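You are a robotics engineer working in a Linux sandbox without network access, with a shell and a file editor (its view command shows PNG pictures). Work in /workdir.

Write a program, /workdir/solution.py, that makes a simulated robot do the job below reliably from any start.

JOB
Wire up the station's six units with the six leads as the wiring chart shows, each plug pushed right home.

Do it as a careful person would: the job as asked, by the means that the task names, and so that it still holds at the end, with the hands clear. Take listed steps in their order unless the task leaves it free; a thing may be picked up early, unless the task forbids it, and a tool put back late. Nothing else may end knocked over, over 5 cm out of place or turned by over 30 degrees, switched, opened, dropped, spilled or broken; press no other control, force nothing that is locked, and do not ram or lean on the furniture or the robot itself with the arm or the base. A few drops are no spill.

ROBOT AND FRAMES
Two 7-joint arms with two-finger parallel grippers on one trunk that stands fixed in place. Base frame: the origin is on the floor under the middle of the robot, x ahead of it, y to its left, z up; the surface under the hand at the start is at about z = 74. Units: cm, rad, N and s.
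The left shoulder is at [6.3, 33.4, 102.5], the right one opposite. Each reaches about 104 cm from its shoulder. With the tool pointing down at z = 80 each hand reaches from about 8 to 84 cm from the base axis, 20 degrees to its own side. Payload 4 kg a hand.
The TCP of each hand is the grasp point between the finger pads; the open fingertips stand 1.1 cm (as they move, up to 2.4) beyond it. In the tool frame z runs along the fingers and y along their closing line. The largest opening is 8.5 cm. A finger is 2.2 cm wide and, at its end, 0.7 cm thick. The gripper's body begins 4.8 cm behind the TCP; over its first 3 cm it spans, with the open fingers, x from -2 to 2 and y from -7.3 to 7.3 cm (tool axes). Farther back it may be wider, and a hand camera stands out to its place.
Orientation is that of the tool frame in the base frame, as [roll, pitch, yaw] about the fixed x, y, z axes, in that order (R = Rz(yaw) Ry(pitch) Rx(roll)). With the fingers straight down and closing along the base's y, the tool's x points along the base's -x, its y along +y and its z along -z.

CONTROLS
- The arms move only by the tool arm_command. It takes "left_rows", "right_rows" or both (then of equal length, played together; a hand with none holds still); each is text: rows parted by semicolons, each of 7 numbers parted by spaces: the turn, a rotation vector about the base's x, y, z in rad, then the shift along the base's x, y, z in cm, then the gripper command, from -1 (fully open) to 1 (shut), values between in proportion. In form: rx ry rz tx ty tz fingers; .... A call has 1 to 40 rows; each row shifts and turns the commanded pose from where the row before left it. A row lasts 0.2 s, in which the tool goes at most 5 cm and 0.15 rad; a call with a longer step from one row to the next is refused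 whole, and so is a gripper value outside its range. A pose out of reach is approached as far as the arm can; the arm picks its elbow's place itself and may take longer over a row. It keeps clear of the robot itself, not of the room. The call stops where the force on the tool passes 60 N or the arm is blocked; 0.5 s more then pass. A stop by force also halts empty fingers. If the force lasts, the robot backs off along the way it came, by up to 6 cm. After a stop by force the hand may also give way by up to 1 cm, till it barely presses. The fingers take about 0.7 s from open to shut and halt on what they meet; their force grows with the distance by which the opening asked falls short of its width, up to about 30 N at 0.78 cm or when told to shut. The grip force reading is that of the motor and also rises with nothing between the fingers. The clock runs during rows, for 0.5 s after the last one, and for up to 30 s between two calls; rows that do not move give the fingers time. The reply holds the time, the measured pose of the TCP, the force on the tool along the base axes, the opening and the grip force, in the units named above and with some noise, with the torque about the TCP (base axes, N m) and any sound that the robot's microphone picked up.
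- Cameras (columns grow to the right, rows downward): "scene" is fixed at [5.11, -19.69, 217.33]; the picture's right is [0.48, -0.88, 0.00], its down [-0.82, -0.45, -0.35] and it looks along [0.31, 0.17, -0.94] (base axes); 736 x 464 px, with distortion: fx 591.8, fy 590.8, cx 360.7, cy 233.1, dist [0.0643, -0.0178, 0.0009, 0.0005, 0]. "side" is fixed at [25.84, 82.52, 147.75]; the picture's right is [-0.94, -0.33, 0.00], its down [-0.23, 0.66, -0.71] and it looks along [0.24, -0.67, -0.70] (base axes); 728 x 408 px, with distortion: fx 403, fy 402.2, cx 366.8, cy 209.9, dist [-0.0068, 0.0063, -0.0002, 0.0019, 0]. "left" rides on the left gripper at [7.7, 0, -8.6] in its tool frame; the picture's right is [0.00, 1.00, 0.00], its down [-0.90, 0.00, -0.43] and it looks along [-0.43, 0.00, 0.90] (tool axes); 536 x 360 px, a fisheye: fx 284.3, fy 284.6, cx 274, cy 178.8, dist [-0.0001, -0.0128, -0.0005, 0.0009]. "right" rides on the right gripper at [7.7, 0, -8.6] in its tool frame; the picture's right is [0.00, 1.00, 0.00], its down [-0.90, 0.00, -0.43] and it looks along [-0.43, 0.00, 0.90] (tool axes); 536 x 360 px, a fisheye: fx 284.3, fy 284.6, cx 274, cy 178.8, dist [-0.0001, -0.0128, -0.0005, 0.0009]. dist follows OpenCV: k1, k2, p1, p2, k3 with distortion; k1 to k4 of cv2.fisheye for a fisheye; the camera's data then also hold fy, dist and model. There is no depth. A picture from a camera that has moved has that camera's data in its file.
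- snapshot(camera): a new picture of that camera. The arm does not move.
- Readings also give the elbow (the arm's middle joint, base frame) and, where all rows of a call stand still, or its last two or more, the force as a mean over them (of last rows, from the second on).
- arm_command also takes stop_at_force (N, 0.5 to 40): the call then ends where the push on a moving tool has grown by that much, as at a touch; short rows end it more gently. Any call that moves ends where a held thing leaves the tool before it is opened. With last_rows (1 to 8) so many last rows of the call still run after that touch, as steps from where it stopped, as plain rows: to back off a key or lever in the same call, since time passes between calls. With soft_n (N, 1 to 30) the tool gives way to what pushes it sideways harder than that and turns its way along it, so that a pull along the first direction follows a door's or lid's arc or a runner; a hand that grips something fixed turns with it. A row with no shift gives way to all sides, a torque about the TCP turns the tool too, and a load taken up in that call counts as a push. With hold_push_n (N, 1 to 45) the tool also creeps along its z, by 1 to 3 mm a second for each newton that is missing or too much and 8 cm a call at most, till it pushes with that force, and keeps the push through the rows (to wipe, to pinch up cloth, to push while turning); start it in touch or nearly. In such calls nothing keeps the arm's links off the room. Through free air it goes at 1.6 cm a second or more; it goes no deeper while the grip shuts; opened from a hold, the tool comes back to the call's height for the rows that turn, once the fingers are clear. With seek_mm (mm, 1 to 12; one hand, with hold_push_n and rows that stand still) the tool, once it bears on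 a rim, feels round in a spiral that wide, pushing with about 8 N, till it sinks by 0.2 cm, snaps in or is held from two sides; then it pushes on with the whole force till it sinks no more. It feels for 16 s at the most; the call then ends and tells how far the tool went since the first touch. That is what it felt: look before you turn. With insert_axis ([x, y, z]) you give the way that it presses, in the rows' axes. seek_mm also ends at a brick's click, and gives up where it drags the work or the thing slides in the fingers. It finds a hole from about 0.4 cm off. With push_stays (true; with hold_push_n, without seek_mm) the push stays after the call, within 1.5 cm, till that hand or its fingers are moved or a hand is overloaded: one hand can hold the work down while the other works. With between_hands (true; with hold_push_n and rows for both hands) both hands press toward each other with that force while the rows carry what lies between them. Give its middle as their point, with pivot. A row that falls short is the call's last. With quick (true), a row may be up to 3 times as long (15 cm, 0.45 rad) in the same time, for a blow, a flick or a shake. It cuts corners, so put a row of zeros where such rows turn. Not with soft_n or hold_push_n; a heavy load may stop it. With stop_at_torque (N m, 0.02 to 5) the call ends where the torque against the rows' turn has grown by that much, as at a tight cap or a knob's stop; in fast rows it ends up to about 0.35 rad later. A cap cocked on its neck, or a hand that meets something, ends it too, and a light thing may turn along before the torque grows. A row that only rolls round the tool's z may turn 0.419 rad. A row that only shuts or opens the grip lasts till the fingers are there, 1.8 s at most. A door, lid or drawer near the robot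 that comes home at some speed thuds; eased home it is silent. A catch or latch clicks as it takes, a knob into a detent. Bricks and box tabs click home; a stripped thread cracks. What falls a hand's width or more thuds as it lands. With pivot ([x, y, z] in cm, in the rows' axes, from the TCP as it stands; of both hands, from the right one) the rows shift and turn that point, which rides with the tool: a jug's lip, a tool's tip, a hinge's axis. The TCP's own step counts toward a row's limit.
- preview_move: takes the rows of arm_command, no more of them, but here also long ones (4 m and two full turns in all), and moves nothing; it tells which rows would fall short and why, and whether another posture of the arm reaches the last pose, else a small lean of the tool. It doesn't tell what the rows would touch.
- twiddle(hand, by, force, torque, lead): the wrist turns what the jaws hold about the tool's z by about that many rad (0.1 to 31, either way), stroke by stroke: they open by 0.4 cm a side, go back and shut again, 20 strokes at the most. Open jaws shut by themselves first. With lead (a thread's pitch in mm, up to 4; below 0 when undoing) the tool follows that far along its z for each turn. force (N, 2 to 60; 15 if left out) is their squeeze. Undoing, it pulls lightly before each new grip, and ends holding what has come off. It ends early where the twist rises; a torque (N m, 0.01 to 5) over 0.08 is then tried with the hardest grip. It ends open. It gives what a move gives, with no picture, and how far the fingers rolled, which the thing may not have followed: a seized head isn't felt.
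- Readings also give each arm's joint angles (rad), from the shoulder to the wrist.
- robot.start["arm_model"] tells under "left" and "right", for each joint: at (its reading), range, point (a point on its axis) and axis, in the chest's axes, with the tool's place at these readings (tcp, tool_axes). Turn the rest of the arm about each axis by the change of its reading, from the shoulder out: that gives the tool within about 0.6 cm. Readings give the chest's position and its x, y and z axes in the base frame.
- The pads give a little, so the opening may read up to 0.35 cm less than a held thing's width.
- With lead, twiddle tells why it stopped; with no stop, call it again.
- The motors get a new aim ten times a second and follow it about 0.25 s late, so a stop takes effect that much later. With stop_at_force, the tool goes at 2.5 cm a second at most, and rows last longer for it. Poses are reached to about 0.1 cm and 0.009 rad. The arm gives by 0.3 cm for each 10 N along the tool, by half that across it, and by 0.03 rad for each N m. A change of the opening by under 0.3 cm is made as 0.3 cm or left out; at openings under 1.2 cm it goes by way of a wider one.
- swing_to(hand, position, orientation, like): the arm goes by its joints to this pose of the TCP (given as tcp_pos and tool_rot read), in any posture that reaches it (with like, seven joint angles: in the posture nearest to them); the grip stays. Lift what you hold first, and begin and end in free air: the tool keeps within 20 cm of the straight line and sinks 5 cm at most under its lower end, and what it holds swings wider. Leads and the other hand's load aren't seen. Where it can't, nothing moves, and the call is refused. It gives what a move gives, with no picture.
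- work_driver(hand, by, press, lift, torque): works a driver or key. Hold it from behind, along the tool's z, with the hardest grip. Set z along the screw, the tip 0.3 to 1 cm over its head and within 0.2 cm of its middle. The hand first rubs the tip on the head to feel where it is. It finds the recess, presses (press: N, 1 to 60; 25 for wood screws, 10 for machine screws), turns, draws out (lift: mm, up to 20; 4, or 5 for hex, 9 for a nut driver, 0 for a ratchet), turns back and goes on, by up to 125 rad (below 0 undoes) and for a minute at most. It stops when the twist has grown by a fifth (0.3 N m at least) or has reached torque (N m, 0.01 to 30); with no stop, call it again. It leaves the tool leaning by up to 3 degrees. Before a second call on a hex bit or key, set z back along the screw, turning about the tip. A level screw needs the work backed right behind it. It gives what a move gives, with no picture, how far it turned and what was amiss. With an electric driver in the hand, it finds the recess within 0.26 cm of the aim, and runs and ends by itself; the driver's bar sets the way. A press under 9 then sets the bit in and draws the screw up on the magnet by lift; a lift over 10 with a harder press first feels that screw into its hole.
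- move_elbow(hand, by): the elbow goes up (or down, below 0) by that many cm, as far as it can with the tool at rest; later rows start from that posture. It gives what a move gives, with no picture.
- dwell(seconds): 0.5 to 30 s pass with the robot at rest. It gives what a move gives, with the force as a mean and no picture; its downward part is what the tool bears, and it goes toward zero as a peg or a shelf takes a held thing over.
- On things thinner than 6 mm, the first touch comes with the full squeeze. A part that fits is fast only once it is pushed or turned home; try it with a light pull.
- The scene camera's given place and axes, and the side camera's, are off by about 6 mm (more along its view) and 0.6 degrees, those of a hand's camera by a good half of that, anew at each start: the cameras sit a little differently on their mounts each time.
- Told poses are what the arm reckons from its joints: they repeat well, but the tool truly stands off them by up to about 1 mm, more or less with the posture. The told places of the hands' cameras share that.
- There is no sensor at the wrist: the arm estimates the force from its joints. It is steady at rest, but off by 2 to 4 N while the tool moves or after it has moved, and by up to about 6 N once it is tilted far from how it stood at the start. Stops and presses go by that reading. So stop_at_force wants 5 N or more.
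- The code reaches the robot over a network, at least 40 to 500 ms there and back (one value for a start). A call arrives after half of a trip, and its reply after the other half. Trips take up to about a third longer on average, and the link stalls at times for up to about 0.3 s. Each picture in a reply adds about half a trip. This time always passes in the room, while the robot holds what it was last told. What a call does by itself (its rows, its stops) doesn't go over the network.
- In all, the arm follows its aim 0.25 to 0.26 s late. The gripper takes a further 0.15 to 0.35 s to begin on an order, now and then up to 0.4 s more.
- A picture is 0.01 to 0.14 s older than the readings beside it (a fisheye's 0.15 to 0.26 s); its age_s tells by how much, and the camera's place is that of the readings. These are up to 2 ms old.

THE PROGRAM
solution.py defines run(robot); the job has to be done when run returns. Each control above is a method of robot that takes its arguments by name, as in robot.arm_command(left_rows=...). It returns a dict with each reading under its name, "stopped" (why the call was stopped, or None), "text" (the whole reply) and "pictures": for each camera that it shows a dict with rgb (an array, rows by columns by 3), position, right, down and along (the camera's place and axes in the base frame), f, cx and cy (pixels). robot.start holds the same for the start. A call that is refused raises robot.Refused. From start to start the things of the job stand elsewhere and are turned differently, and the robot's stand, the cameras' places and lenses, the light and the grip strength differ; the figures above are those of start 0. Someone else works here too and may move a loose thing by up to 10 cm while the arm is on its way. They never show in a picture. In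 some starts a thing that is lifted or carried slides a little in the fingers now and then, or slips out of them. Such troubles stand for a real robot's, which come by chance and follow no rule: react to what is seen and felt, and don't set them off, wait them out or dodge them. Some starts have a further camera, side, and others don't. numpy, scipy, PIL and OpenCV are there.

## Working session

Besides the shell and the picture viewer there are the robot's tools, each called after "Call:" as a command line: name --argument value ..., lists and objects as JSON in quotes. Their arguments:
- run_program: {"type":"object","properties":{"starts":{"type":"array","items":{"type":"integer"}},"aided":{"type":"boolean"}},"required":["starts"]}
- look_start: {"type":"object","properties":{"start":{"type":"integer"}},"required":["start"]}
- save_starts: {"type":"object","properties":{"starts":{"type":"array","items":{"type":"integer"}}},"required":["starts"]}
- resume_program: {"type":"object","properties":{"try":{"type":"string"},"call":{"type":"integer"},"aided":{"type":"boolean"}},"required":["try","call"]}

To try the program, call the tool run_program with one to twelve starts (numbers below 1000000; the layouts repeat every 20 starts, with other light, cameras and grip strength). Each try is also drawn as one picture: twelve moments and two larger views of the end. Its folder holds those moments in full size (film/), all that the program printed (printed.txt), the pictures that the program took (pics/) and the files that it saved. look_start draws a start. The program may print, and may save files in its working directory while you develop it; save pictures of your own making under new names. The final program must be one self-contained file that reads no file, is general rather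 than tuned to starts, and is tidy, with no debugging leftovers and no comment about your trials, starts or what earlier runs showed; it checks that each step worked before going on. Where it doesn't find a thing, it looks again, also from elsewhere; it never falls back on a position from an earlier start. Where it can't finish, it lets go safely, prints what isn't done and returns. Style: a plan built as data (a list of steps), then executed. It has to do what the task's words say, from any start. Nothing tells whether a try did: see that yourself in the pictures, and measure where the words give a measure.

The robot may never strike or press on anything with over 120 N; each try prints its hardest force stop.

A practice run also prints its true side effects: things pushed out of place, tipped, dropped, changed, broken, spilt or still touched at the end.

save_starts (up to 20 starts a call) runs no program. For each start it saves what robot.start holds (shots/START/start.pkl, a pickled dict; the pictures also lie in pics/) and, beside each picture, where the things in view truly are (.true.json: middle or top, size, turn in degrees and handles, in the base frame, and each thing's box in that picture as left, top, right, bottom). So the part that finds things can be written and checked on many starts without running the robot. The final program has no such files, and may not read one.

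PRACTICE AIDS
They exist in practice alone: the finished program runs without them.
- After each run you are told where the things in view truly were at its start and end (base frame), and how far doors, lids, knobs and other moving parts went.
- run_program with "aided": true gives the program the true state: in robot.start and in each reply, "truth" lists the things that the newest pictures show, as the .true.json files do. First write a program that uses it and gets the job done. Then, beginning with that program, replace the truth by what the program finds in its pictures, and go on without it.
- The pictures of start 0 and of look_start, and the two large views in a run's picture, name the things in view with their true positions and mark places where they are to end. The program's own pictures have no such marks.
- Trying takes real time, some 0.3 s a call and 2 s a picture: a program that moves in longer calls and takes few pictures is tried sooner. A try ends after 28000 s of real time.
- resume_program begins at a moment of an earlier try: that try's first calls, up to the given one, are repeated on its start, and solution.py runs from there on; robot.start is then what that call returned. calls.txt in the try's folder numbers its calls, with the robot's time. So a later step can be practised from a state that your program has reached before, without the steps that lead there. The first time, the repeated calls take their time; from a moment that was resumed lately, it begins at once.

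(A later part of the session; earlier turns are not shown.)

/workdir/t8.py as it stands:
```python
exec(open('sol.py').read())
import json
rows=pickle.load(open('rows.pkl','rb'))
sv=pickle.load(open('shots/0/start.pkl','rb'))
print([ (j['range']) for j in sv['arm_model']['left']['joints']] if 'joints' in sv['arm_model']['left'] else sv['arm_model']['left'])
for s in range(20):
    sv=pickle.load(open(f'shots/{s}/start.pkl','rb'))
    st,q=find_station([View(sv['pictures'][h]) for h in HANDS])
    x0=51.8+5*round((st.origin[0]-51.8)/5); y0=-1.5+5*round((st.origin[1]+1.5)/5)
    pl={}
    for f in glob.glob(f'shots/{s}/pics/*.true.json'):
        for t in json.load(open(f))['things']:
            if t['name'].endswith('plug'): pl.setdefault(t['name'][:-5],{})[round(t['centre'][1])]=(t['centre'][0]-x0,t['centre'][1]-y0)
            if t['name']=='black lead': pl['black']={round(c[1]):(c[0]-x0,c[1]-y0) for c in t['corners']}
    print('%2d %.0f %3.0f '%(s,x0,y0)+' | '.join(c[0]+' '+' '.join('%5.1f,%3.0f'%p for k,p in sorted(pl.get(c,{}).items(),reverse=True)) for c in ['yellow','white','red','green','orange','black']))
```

View /workdir/v/a.png

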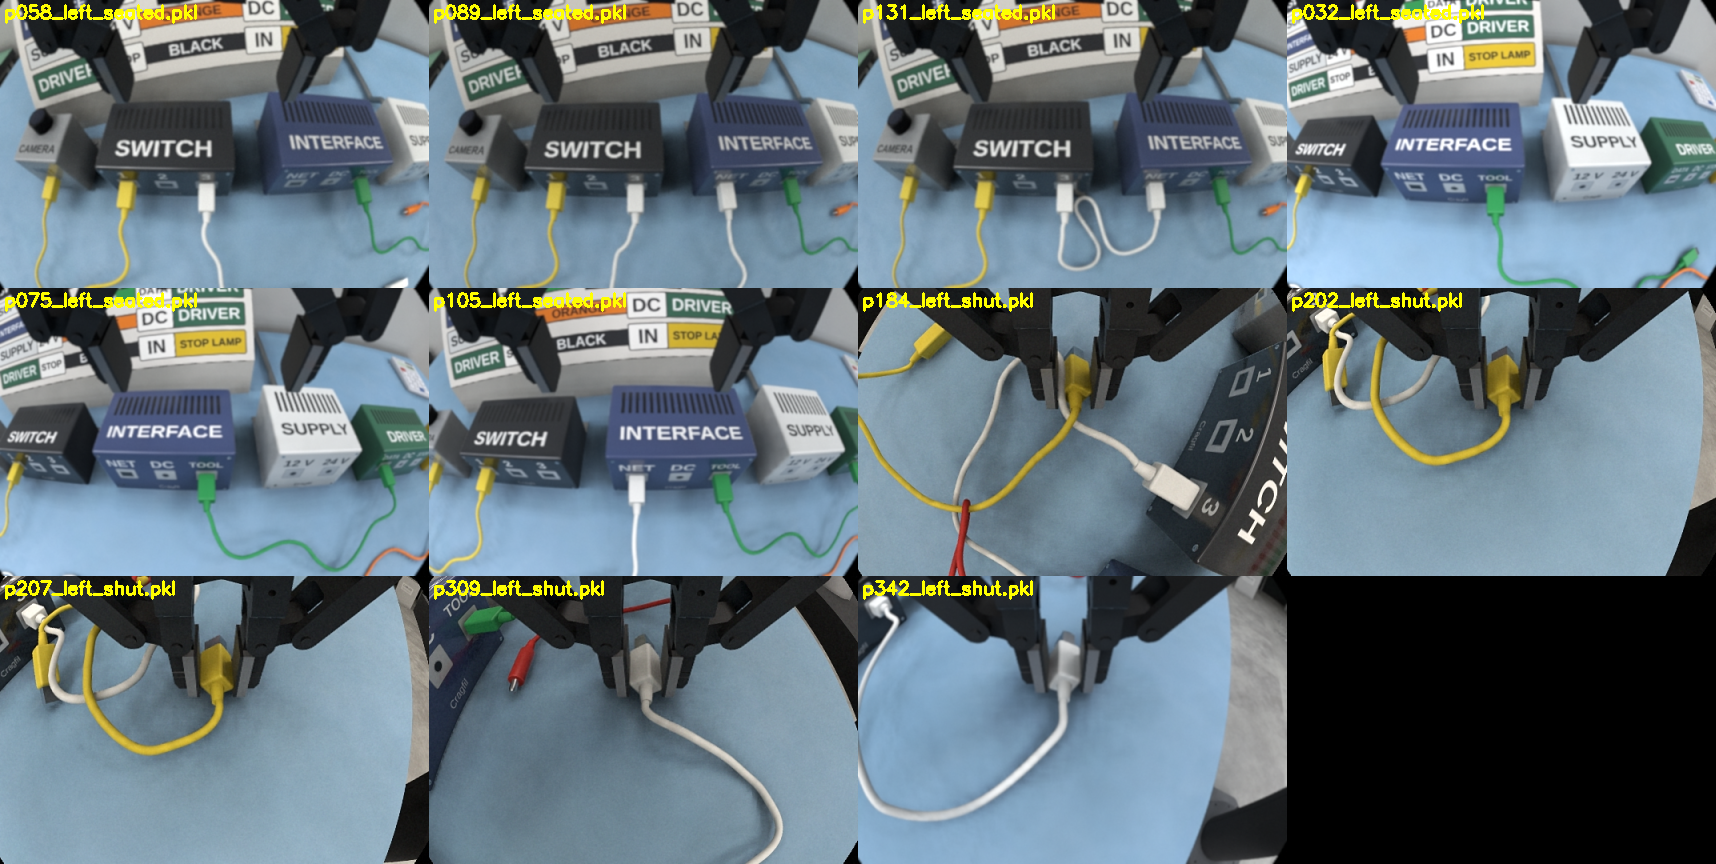

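```bash
cd /workdir
python3 t8.py 2>/dev/null | tail -20 > lay.txt; cat > t14.py <<'E'
import re,numpy as np,itertools
L=[]
for l in open('lay.txt'):
    d={}
    for part in l.split('|'):
        m=re.search(r'([a-z])\s+(-?[\d.]+),\s*(-?\d+)\s+(-?[\d.]+),\s*(-?\d+)',part); d[m[1]]=np.array(m.groups()[1:],float).reshape(2,2)
    L.append(d)
S={'y':(28,38),'w':(10.8,20),'r':(-7.2,6.5),'g':(-21,2.2),'o':(-25,-11.8),'b':(-38.5,-29)}
D={'y':17,'w':17,'r':16,'g':12,'o':16,'b':17}
def trap(d,a,b):
    p=d[b][0]+np.linspace(-.06,1.06,37)[:,None]*(d[b][1]-d[b][0])
    return ((p[:,1]>S[a][0]-1)&(p[:,1]<S[a][1]+1)&(p[:,0]>-D[a])).sum()>2
T=[{(a,b):trap(d,a,b) for a in S for b in S} for d in L]
def n(t,o): return sum(any(t[a,b] for a in o[:i]) for i,b in enumerate(o))
P=list(itertools.permutations(S))
r=sorted((np.mean([n(t,o) for t in T]),''.join(o)) for o in P); print(r[:6])
for o in ('ygworb','ywgorb','ywgobr'): print(o,np.mean([n(t,o) for t in T]),[n(t,o) for t in T])
print('best each',[min(n(t,o) for o in P) for t in T])
E
python3 t14.py
```

```text
[(np.float64(1.05), 'ywgobr'), (np.float64(1.1), 'ygobrw'), (np.float64(1.1), 'ygobwr'), (np.float64(1.1), 'ygowbr'), (np.float64(1.1), 'ygwobr'), (np.float64(1.15), 'ywgorb')]
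ygworb 1.2 [3, 0, 1, 1, 1, 2, 1, 2, 0, 0, 2, 1, 2, 1, 0, 1, 2, 1, 2, 1]
ywgorb 1.15 [3, 0, 1, 1, 1, 2, 1, 2, 0, 0, 2, 1, 2, 1, 0, 1, 1, 1, 2, 1]
ywgobr 1.05 [3, 0, 1, 1, 1, 2, 1, 2, 0, 0, 1, 1, 2, 1, 0, 1, 1, 1, 2, 0]
best each [2, 0, 1, 1, 0, 2, 1, 2, 0, 0, 1, 1, 2, 1, 0, 1, 1, 1, 2, 0]
```

```bash
cd /workdir && for f in runs/007_start*/trace.txt; do grep -E "^  (body|width|seek|push|holds|pressed)" $f | awk '/body/{l=$0} /width/{if(l!=""){w=$2; printf "\n%s w=%s", l, w}; l=""} /seek|push|holds/{printf " | %s", $0}' ; done | grep -v "lean 0.0" | tr -s ' ' | cut -c1-200; grep -h -B3 -A3 "seek False" runs/007_start*/trace.txt | grep -v "^t=" | cut -c1-150; grep -h "fit " runs/007_start{1,4}/trace.txt | cut -c1-90 | tr -s ' '
```

```text
 body left ('SUPPLY', '12 V') cost 1.40 lean 0.2 open 2.6 w=1.19
 body left ('CAMERA', 'NET') cost 1.36 lean -0.2 open 2.9 w=1.6 | seek True [0.24 0.12 0.22]
 body left ('SWITCH', '1') cost 1.70 lean 0.1 open 2.9 w=1.56 | seek False [-0.2 0.04 0.24] | push True [0.23 0.03 0.11]
  held err [ 0.39 -0.02 -0.34] yaw 0.01 pitch -0.00 tilt 109 size [1.5, 1.4, 5.1]
  seek False [-0.72 -0.33  0.62]
  push False [ 0.78 -0.5  -0.13]
   picture p302_left_nosnap.pkl
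  seek False [0.77 0.67 0.27]
  push False [0.83 0.62 0.31]
   picture p303_left_nosnap.pkl
--
  held err [-0.14  0.07  0.14] yaw 0.01 pitch 0.00 tilt 90 size [1.5, 1.4, 5.1]
  seek False [-0.2   0.04  0.24]
  push True [0.23 0.03 0.11]
--
  held err [-0.08 -0.02  0.28] yaw -0.01 pitch -0.00 tilt 76 size [1.5, 1.4, 5.1]
  seek False [-0.31 -0.03  1.04]
  push False [-0.2  -0.05  1.1 ]
   picture p315_left_nosnap.pkl
 fit 0.84 0.85 err [-0.25 0.05 0. ] yaw -0.01 pitch 0.00 tilt 90 size [1.5, 1.4, 5.1]
 fit 0.89 0.89 err [-0.19 -0.15 0. ] yaw 0.00 pitch 0.00 tilt 90 size [1.5, 1.4, 5.1]
 fit 0.83 0.83 err [ 0.09 -0.09 0.05] yaw 0.02 pitch 0.00 tilt 90 size [1.7, 1.1, 4.9]
 fit 0.89 0.89 err [-0.1 0.01 0.05] yaw 0.00 pitch 0.00 tilt 90 size [1.7, 1.1, 4.9]
 fit 0.88 0.88 err [ 0.04 -0.09 0. ] yaw 0.01 pitch 0.00 tilt 90 size [1.5, 1.4, 5.1]
 fit 0.81 0.81 err [-0.1 0.02 0. ] yaw -0.01 pitch 0.00 tilt 90 size [1.5, 1.4, 5.1]
 fit 0.89 0.89 err [-0.03 -0.12 0. ] yaw 0.01 pitch 0.00 tilt 90 size [1.2, 1.2, 5.0]
 fit 0.87 0.92 err [-0.14 0.09 0. ] yaw -0.00 pitch 0.00 tilt 90 size [1.2, 1.2, 5.0]
 fit 0.91 0.92 err [-0.07 0.08 0. ] yaw 0.02 pitch 0.00 tilt 90 size [1.2, 1.2, 5.0]
 fit 0.86 0.87 err [ 0.06 -0.06 0. ] yaw 0.00 pitch 0.00 tilt 90 size [1.2, 1.2, 5.0]
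 fit 0.89 0.89 err [-0.06 0.06 0. ] yaw -0.01 pitch 0.00 tilt 90 size [1.2, 1.2, 5.0]
 fit 0.84 0.84 
 fit 0.81 0.82 
 fit 0.83 0.83 err [-0.18 0.07 0.04] yaw -0.00 pitch 0.00 tilt 90 size [1.5, 1.4, 5.1]
 fit 0.87 0.88 err [-0.15 -0.05 0.04] yaw 0.00 pitch 0.00 tilt 90 size [1.5, 1.4, 5.1]
 fit 0.81 0.81 err [-0.13 0.05 0.09] yaw 0.01 pitch 0.00 tilt 90 size [1.7, 1.1, 4.9]
 fit 0.82 0.82 err [ 0.08 -0.06 0.09] yaw -0.02 pitch 0.00 tilt 90 size [1.7, 1.1, 4.9]
 fit 0.86 0.87 err [-0.03 -0.03 0.04] yaw 0.00 pitch 0.00 tilt 90 size [1.5, 1.4, 5.1]
 fit 0.72 0.73 err [ 0.33 -0.08 0.04] yaw -0.03 pitch 0.00 tilt 90 size [1.5, 1.4, 5.1]
 fit 0.85 0.86 err [ 0.09 -0. 0.04] yaw 0.00 pitch 0.00 tilt 90 size [1.2, 1.2, 5.0]
 fit 0.83 0.89 err [ 0.09 -0.08 0.18] yaw -0.01 pitch -0.02 tilt 87 size [1.2, 1.2, 5.0]
 fit 0.89 0.91 err [-0.08 0.06 0.04] yaw 0.00 pitch 0.00 tilt 90 size [1.2, 1.2, 5.0]
 fit 0.87 0.88 err [-0.14 0.01 0.04] yaw 0.00 pitch 0.00 tilt 90 size [1.2, 1.2, 5.0]
 fit 0.89 0.90 err [ 0.09 -0.06 0.04] yaw 3.14 pitch 0.00 tilt 90 size [1.2, 1.2, 5.0]
 fit 0.87 0.89 err [-0.12 -0. 0.04] yaw -3.14 pitch 0.00 tilt 90 size [1.2, 1.2, 5.0]
 fit 0.80 0.80 
 fit 0.78 0.79 
```

```bash
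cd /workdir && ls src runs && wc -l src/* && cat src/a_head.py src/b_view.py
```

```text
runs:
002_start0
003_start0
004_start0
004_start11
004_start13
004_start6
005_start11
005_start7
006_start14
006_start2
006_start4
006_start9
007_start0
007_start1
007_start12
007_start13
007_start4
007_start7

src:
a_head.py
b_view.py
c_station.py
d_arms.py
e_plugs.py
f_grasps.py
g_job.py
z_dev.py
   93 src/a_head.py
   67 src/b_view.py
  108 src/c_station.py
  116 src/d_arms.py
  252 src/e_plugs.py
  158 src/f_grasps.py
  456 src/g_job.py
   25 src/z_dev.py
 1275 total
"""Wires up the station: six leads, twelve plugs, found and checked with the hand cameras.

The wiring chart is the list CHART. make_plan() turns it into a list of steps, run() executes them.
Lengths are in cm, angles in rad. The station's own frame has its origin on the table below the middle
of the units' front faces, x into the units, y to the left and z up.
"""
import functools
import itertools
import math
from collections import namedtuple

import cv2
import numpy as np
from scipy import ndimage
from scipy.optimize import least_squares, minimize
from scipy.spatial.transform import Rotation

# ---------------------------------------------------------------- the job and its parts

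CHART = {
    "yellow": (("CAMERA", "NET"), ("SWITCH", "1")),
    "white": (("SWITCH", "3"), ("INTERFACE", "NET")),
    "red": (("SUPPLY", "12 V"), ("INTERFACE", "DC")),
    "green": (("INTERFACE", "TOOL"), ("DRIVER", "DATA")),
    "orange": (("SUPPLY", "24 V"), ("DRIVER", "DC")),
    "black": (("DRIVER", "STOP"), ("STOP LAMP", "IN")),
}

# A plug's body, its nose (length, width, height) and the mouth of its socket (width, height).
Kind = namedtuple("Kind", "round length width height nose mouth")
NET = Kind(False, 2.8, 1.5, 1.4, (1.1, 1.17, 0.8), (1.35, 1.0))
DATA = Kind(False, 3.0, 1.7, 1.1, (0.8, 1.2, 0.45), (1.4, 0.65))
POWER = Kind(True, 3.1, 1.2, 1.2, (0.8, 0.55, 0.55), (0.7, 0.7))
JACK = Kind(True, 2.7, 1.1, 1.1, (1.35, 0.35, 0.35), (0.5, 0.5))
KINDS = {"yellow": NET, "white": NET, "red": POWER, "green": DATA, "orange": POWER, "black": JACK}
COLOURS = list(KINDS)
SLEEVE = 1.1  # length of the strain relief behind a plug's body
CORD = 0.4  # thickness of a cord

# A unit's middle (y), width, depth, height, the height of a lens or lamp on it, and its colour.
Unit = namedtuple("Unit", "y width depth height knob colour")
UNITS = {
    "CAMERA": Unit(38.0, 7.0, 6.0, 8.5, 2.2, (0.95, 0.95, 0.95)),
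    "SWITCH": Unit(24.0, 13.0, 7.5, 7.5, 0.0, (0.35, 0.35, 0.37)),
    "INTERFACE": Unit(6.5, 14.0, 8.0, 8.0, 0.0, (0.4, 0.45, 0.8)),
    "SUPPLY": Unit(-9.5, 10.0, 10.0, 8.0, 0.0, (1.3, 1.3, 1.28)),
    "DRIVER": Unit(-25.0, 13.0, 8.0, 7.5, 0.0, (0.3, 0.65, 0.45)),
    "STOP LAMP": Unit(-38.5, 6.0, 6.0, 7.5, 2.6, (1.3, 1.1, 0.35)),
}
# Each socket's kind and its place (y) from the middle of its unit.
SOCKETS = {
    ("CAMERA", "NET"): (NET, 0.0),
    ("SWITCH", "1"): (NET, 4.0), ("SWITCH", "2"): (NET, 0.0), ("SWITCH", "3"): (NET, -4.0),
    ("INTERFACE", "NET"): (NET, 4.3), ("INTERFACE", "DC"): (POWER, 0.0), ("INTERFACE", "TOOL"): (DATA, -4.3),
    ("SUPPLY", "12 V"): (POWER, 2.3), ("SUPPLY", "24 V"): (POWER, -2.3),
    ("DRIVER", "DATA"): (DATA, 4.0), ("DRIVER", "DC"): (POWER, 0.0), ("DRIVER", "STOP"): (JACK, -4.0),
    ("STOP LAMP", "IN"): (JACK, 0.0),
}
SOCKET_HEIGHT = 4.0
ROW_END = 42.7  # from the middle of the row to the outer feet
TABLE_Z = 74.0  # the table's rough height; the true one is measured
TABLE_COLOUR = np.array([0.82, 1.0, 1.12], np.float32)  # colours are taken relative to the table's

HANDS = ("left", "right")
SIDE = {"left": 1, "right": -1}
X, Y, Z = np.eye(3)


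class Setback(Exception):
    """Something did not work out; the step can be tried again."""


def turn(axis, angle):
    return Rotation.from_rotvec(np.asarray(axis, float) * angle).as_matrix()


def tool_axes(yaw, tilt, lean=0.0):
    """Fingers down, hand camera behind them; tilt swings the fingers forward, lean to the left."""
    return turn(Z, yaw) @ turn(X, lean) @ turn(Y, -tilt) @ np.diag([-1.0, 1.0, -1.0])


def yaw_of(axes):
    return math.atan2(-axes[1, 0], -axes[0, 0])


def wrap(angle):
    return (angle + math.pi) % math.tau - math.pi


def ahead(yaw):
    return np.array([math.cos(yaw), math.sin(yaw), 0.0])


# ---------------------------------------------------------------- pictures

class View:
    """A hand camera's picture: fisheye geometry, and colours balanced to the table's."""

    def __init__(self, picture, mount=None):
        u, _, v = np.linalg.svd(np.array([picture["right"], picture["down"], picture["along"]], float))
        self.told_axes, self.told_place = u @ v, np.array(picture["position"], float)
        self.focal = np.array([picture["f"], picture.get("fy", picture["f"])])
        self.centre = np.array([picture["cx"], picture["cy"]])
        self.dist = np.array(picture["dist"], float)
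        self.set_mount(np.zeros(6) if mount is None else mount)
        rgb = np.asarray(picture["rgb"], np.float32)
        red, green, blue = np.moveaxis(cv2.GaussianBlur(rgb, (0, 0), 1.0), -1, 0)
        table = (green > 1.05 * red) & (blue > green) & (blue < 1.3 * green) & (green > 60)
        self.image = rgb / (np.median(rgb[table], 0) if table.sum() > 500 else 150 * TABLE_COLOUR) * TABLE_COLOUR
        self.size = np.array(rgb.shape[1::-1])

    def set_mount(self, mount):
        """mount: how far the camera is off its told pose; a shift and a turn in its own axes."""
        self.place = self.told_place + mount[:3] @ self.told_axes
        self.axes = Rotation.from_rotvec(mount[3:]).as_matrix() @ self.told_axes

    def bend(self, angle):
        a, k = angle * angle, self.dist
        return 1 + a * (k[0] + a * (k[1] + a * (k[2] + a * k[3])))

    def pixel(self, points):
        q = (np.asarray(points, float) - self.place) @ self.axes.T
        radius = np.hypot(q[..., 0], q[..., 1]) + 1e-9
        angle = np.minimum(np.arctan2(radius, q[..., 2]), 1.6)
        return q[..., :2] * (angle * self.bend(angle) / radius)[..., None] * self.focal + self.centre

    def ray(self, pixels):
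        m = (np.asarray(pixels, float) - self.centre) / self.focal
        radius = np.hypot(m[..., 0], m[..., 1]) + 1e-9
        angle = radius
        for _ in range(5):
            angle = radius / self.bend(angle)
        return np.concatenate([m * (np.sin(angle) / radius)[..., None], np.cos(angle)[..., None]], -1) @ self.axes

    def on_level(self, pixels, z):
        ray = self.ray(pixels)
        return self.place + ray * ((z - self.place[2]) / np.minimum(ray[..., 2], -0.05))[..., None]

    def shows(self, points, margin=6):
        pixels = self.pixel(points)
        inside = ((pixels > margin) & (pixels < self.size - margin)).all(-1)
        return inside & (np.linalg.norm(pixels - self.centre, axis=-1) < 1.02 * self.focal[0] - margin)

    def sample(self, layer, points, outside=0.0, blend=cv2.INTER_LINEAR):
        """The layer's values at a 2-D array of points."""
        pixels = self.pixel(points).astype(np.float32)
        return cv2.remap(layer, pixels[..., 0], pixels[..., 1], blend, borderValue=(outside,) * 3)


def grid(origin, first, second, steps_first, steps_second):
    return origin + steps_first[:, None, None] * first + steps_second[None, :, None] * second


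def tint(colours):
    """Warmth, greenness and brightness, scaled so that 1 is a clear difference."""
    red, green, blue = np.moveaxis(np.asarray(colours, np.float32), -1, 0)
    total = red + green + blue + 0.15
    return np.stack([8 * (red - blue) / total, 6 * (2 * green - red - blue) / total, 1.5 * np.log(total)], -1)
```

```bash
cd /workdir && cat src/c_station.py src/d_arms.py
```

```text
# ---------------------------------------------------------------- the station

class Station:
    """The row of units: its frame, and where each socket was measured."""

    def __init__(self, x, y, yaw, z=TABLE_Z):
        self.origin, self.yaw, self.axes = np.array([x, y, z], float), yaw, turn(Z, yaw)
        self.sockets = {name: self.to_base([0.0, UNITS[name[0]].y + y, SOCKET_HEIGHT])
                        for name, (_, y) in SOCKETS.items()}

    def to_base(self, points):
        return self.origin + np.asarray(points, float) @ self.axes.T

    def to_own(self, points):
        return (np.asarray(points, float) - self.origin) @ self.axes


def find_station(views):
    """Slides a coloured model of the row over the table. Returns the best place and how well it fits."""
    points, colours = [], []
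    for unit in UNITS.values():
        for y in unit.y + np.linspace(-1, 1, 7) * (unit.width / 2 - 0.4):
            top = [((x, y, unit.height), unit.colour) for x in np.linspace(0.4, unit.depth - 0.8, 4)]
            front = [((0, y, z), 0.7 * np.array(unit.colour)) for z in (0.5, 1.5, unit.height - 0.6)]
            for point, colour in top + front + [((x, y, 0), 0.85 * TABLE_COLOUR) for x in (-0.5, -1.5)]:
                points.append(point)
                colours.append(colour)
    points, colours = np.array(points) + TABLE_Z * Z, tint(colours)
    layers = [tint(view.image) for view in views]

    def fit(poses):
        cos, sin = np.cos(poses[:, 2:]), np.sin(poses[:, 2:])
        placed = np.stack([poses[:, :1] + cos * points[:, 0] - sin * points[:, 1],
                           poses[:, 1:2] + sin * points[:, 0] + cos * points[:, 1],
                           np.broadcast_to(points[:, 2], (len(poses), len(points)))], -1)
        return np.mean([np.exp(-((view.sample(layer, placed, 9.0) - colours) ** 2).sum(-1)).mean(-1)
                        for view, layer in zip(views, layers)], 0)

    poses = np.array([(x, y, yaw) for x in np.arange(40, 86, 2.0) for y in np.arange(-36, 30, 2.0)
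                      for yaw in np.arange(-3, 4) * 0.08])
    best = poses[np.concatenate([fit(part) for part in np.array_split(poses, 10)]).argmax()]
    simplex = best + np.vstack([np.zeros(3), np.diag([1.0, 1.0, 0.03])])
    result = minimize(lambda pose: -fit(pose[None])[0], best, method="Nelder-Mead",
                      options={"initial_simplex": simplex, "xatol": 0.01, "fatol": 1e-3})
    return Station(*result.x), -result.fun


def find_mouth(view, station, name, reach):
    """Looks for a socket's dark mouth in its pale frame. Returns its pixel, or None."""
    kind, place, step = SOCKETS[name][0], station.sockets[name], 0.05
    if not view.shows(place, 15):
        return None
    across, up = np.arange(-18, 19) * step, np.arange(-16, 17) * step
    y, z = np.meshgrid(across, up, indexing="ij")
    if kind.round:
        outside = np.hypot(y, z) - kind.mouth[0] / 2
    else:
        outside = np.maximum(abs(y) - kind.mouth[0] / 2, abs(z) - kind.mouth[1] / 2)
    pattern = np.clip(0.5 + outside / 0.2, 0, 1).astype(np.float32)
    extra = round(reach / step)
    points = grid(place, station.axes[:, 1], Z, np.arange(-18 - extra, 19 + extra) * step,
                  np.arange(-16 - extra, 17 + extra) * step)
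    patch = view.sample(view.image[..., 1:].mean(-1), points)
    match = cv2.matchTemplate(patch, pattern, cv2.TM_CCOEFF_NORMED)
    i, j = np.unravel_index(match.argmax(), match.shape)
    if match[i, j] < 0.8 or not (0 < i < 2 * extra and 0 < j < 2 * extra):
        return None
    di, dj = [(a - c) / (2 * (a - 2 * b + c) - 1e-9) for a, b, c in (match[i - 1:i + 2, j], match[i, j - 1:j + 2])]
    return view.pixel(place + step * ((i + di - extra) * station.axes[:, 1] + (j + dj - extra) * Z))


def calibrate(station, views):
    """Fits the station, its sockets and both cameras' mounts to the socket mouths that the views show.

    Returns the station, the mounts, and the sockets that were seen at least twice where the fit puts them.
    """
    names, mounts = list(SOCKETS), {}
    slack = np.concatenate([[5.0, 5.0, 0.2, 0.02], np.tile([0.4] * 3 + [0.007] * 3, 2),
                            np.tile([0.03, 0.06, 0.03], len(names))])
    first = np.concatenate([station.origin[:2], [station.yaw, station.origin[2]], np.zeros(len(slack) - 4)])

    def apply(change):
        values = first + change
        fitted = Station(*values[:4])
        for name, offset in zip(names, values[16:].reshape(-1, 3)):
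            fitted.sockets[name] += fitted.axes @ offset
        for hand, mount in zip(HANDS, values[4:16].reshape(2, 6)):
            mounts[hand] = mount
            for view in views[hand]:
                view.set_mount(mount)
        return fitted

    def errors(change):
        fitted = apply(change)
        return np.array([view.pixel(fitted.sockets[name]) - pixel for view, name, pixel in marks]).reshape(-1, 2)

    change = np.zeros(len(slack))
    for reach in (1.5, 0.4):
        station = apply(change)
        marks = [(view, name, find_mouth(view, station, name, reach)) for hand in HANDS for view in views[hand]
                 for name in names if np.linalg.norm(station.sockets[name] - view.place) < 33]
        marks = [mark for mark in marks if mark[2] is not None]
        change = least_squares(lambda values: np.concatenate([2 * errors(values).ravel(), values / slack]),
                               change, x_scale=slack, loss="soft_l1").x
    good = [mark[1] for mark, error in zip(marks, errors(change)) if np.linalg.norm(error) < 1.5]
    return apply(change), mounts, {name for name in names if good.count(name) >= 2}


# ---------------------------------------------------------------- the arms

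FULL_OPENING = 8.5
CAMERA = np.array([7.6, 0.0, -8.6])  # the hand camera's place in the tool's frame
WRIST = 31.0  # from the TCP back to the wrist's centre
# With the wrist turned over like this, the last joint is in the middle of its range when the hand faces ahead.
POSTURE = [-0.7, 0.35, -0.95, 1.6, -2.85, -1.3, -0.3]


class Arms:
    """Moves the hands through poses (place, axes), and keeps track of what they were last told."""

    def __init__(self, robot):
        self.robot, self.reply = robot, robot.start
        self.aim = {hand: self.pose(hand) for hand in HANDS}
        self.opening = {hand: FULL_OPENING for hand in HANDS}
        self.mount = {hand: np.zeros(6) for hand in HANDS}
        chest, axes = np.array(self.reply["chest position"]), np.array(self.reply["chest axes"])
        self.shoulder = {hand: chest + self.reply["arm_model"][hand]["point"][1] @ axes for hand in HANDS}

    def pose(self, hand):
        return (np.array(self.reply[hand + "_tcp_pos"], float),
                Rotation.from_euler("xyz", self.reply[hand + "_tool_rot"]).as_matrix())

    def width(self, hand):
        return self.reply[hand + "_grip_width"]

    def heard(self, sound):
        return any(line.startswith("heard") and sound in line for line in self.reply["text"].splitlines())

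    def in_posture(self, hand):
        joints = self.reply[hand + "_joint angles"]
        return joints[5] < 0 and abs(joints[6]) < 2.0

    def reach_to_spare(self, hand, pose):
        distance = np.linalg.norm(pose[0] - WRIST * pose[1][:, 2] - self.shoulder[hand])
        return min(distance - 25.0, 72.5 - distance)

    def can_follow(self, hand, *poses):
        rows = self.text(hand, self.rows(hand, poses, 100.0, 0.5))
        return "fall short" not in self.robot.preview_move(**{hand + "_rows": rows})["text"]

    def swing(self, hand, place):
        """Goes to the working posture, fingers down and facing ahead."""
        self.reply = self.robot.swing_to(hand=hand, position=[float(value) for value in place],
                                         orientation=[math.pi, 0.0, math.pi], like=POSTURE)
        self.aim[hand] = self.pose(hand)

    def rows(self, hand, poses, step=4.0, spin=0.13):
        place, axes = self.aim[hand]
        rows = []
        for next_place, next_axes in poses:
            shift, twist = next_place - place, Rotation.from_matrix(next_axes @ axes.T).as_rotvec()
            count = max(1, math.ceil(max(np.linalg.norm(shift) / step, np.linalg.norm(twist) / spin)))
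            rows += [np.concatenate([twist, shift]) / count] * count
            place, axes = next_place, next_axes
        return rows

    def text(self, hand, rows):
        fingers = 1 - 2 * self.opening[hand] / FULL_OPENING
        return "; ".join(" ".join("%.5f" % value for value in (*row, fingers)) for row in rows)

    def send(self, rows, **options):
        """Plays the rows of one or both hands. Returns why they were stopped, or None."""
        count = max(map(len, rows.values()))
        rows = {hand: list(part) + [np.zeros(6)] * (count - len(part)) for hand, part in rows.items()}
        for first in range(0, count, 40):
            parts = {hand: part[first:first + 40] for hand, part in rows.items()}
            self.reply = self.robot.arm_command(
                **{hand + "_rows": self.text(hand, part) for hand, part in parts.items()}, **options)
            trace(self, parts, options)  # DEV
            for hand, part in parts.items():
                place, axes = self.aim[hand]
                for row in part:
                    place, axes = place + row[3:], Rotation.from_rotvec(row[:3]).as_matrix() @ axes
                astray = hand + " hand out of reach" in self.reply["text"]
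                self.aim[hand] = self.pose(hand) if self.reply["stopped"] or astray else (place, axes)
            if self.reply["stopped"]:
                return self.reply["stopped"]
        return None

    def move(self, hand, *poses, step=4.0, spin=0.13, **options):
        return self.send({hand: self.rows(hand, poses, step, spin)}, **options)

    def reach(self, hand, pose, step=2.0):
        """Goes to a pose in free air, and makes up for what the hand then stands off it."""
        for _ in range(3):
            stopped = self.send({hand: self.rows(hand, [pose], step) + [np.zeros(6)]})
            place, axes = self.pose(hand)
            if np.linalg.norm(place - pose[0]) < 0.12 and Rotation.from_matrix(axes @ pose[1].T).magnitude() < 0.02:
                return
            self.aim[hand] = place, axes
            if stopped:
                break
        if np.linalg.norm(place - pose[0]) > 0.25:
            raise Setback("the %s hand does not get there" % hand)

    def rest(self, hand, rows=1, **options):
        return self.send({hand: [np.zeros(6)] * rows}, **options)

    def grip(self, hand, opening):
        self.opening[hand] = opening
        return self.rest(hand)

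    def look(self, hand):
        picture = self.robot.snapshot(camera=hand)
        keep(self, hand, picture)  # DEV
        return View(picture["pictures"][hand], self.mount[hand])




def camera_pose(place, yaw, tilt):
    """The hand's pose that brings its camera to this place."""
    axes = tool_axes(yaw, tilt)
    return place - axes @ CAMERA, axes
```

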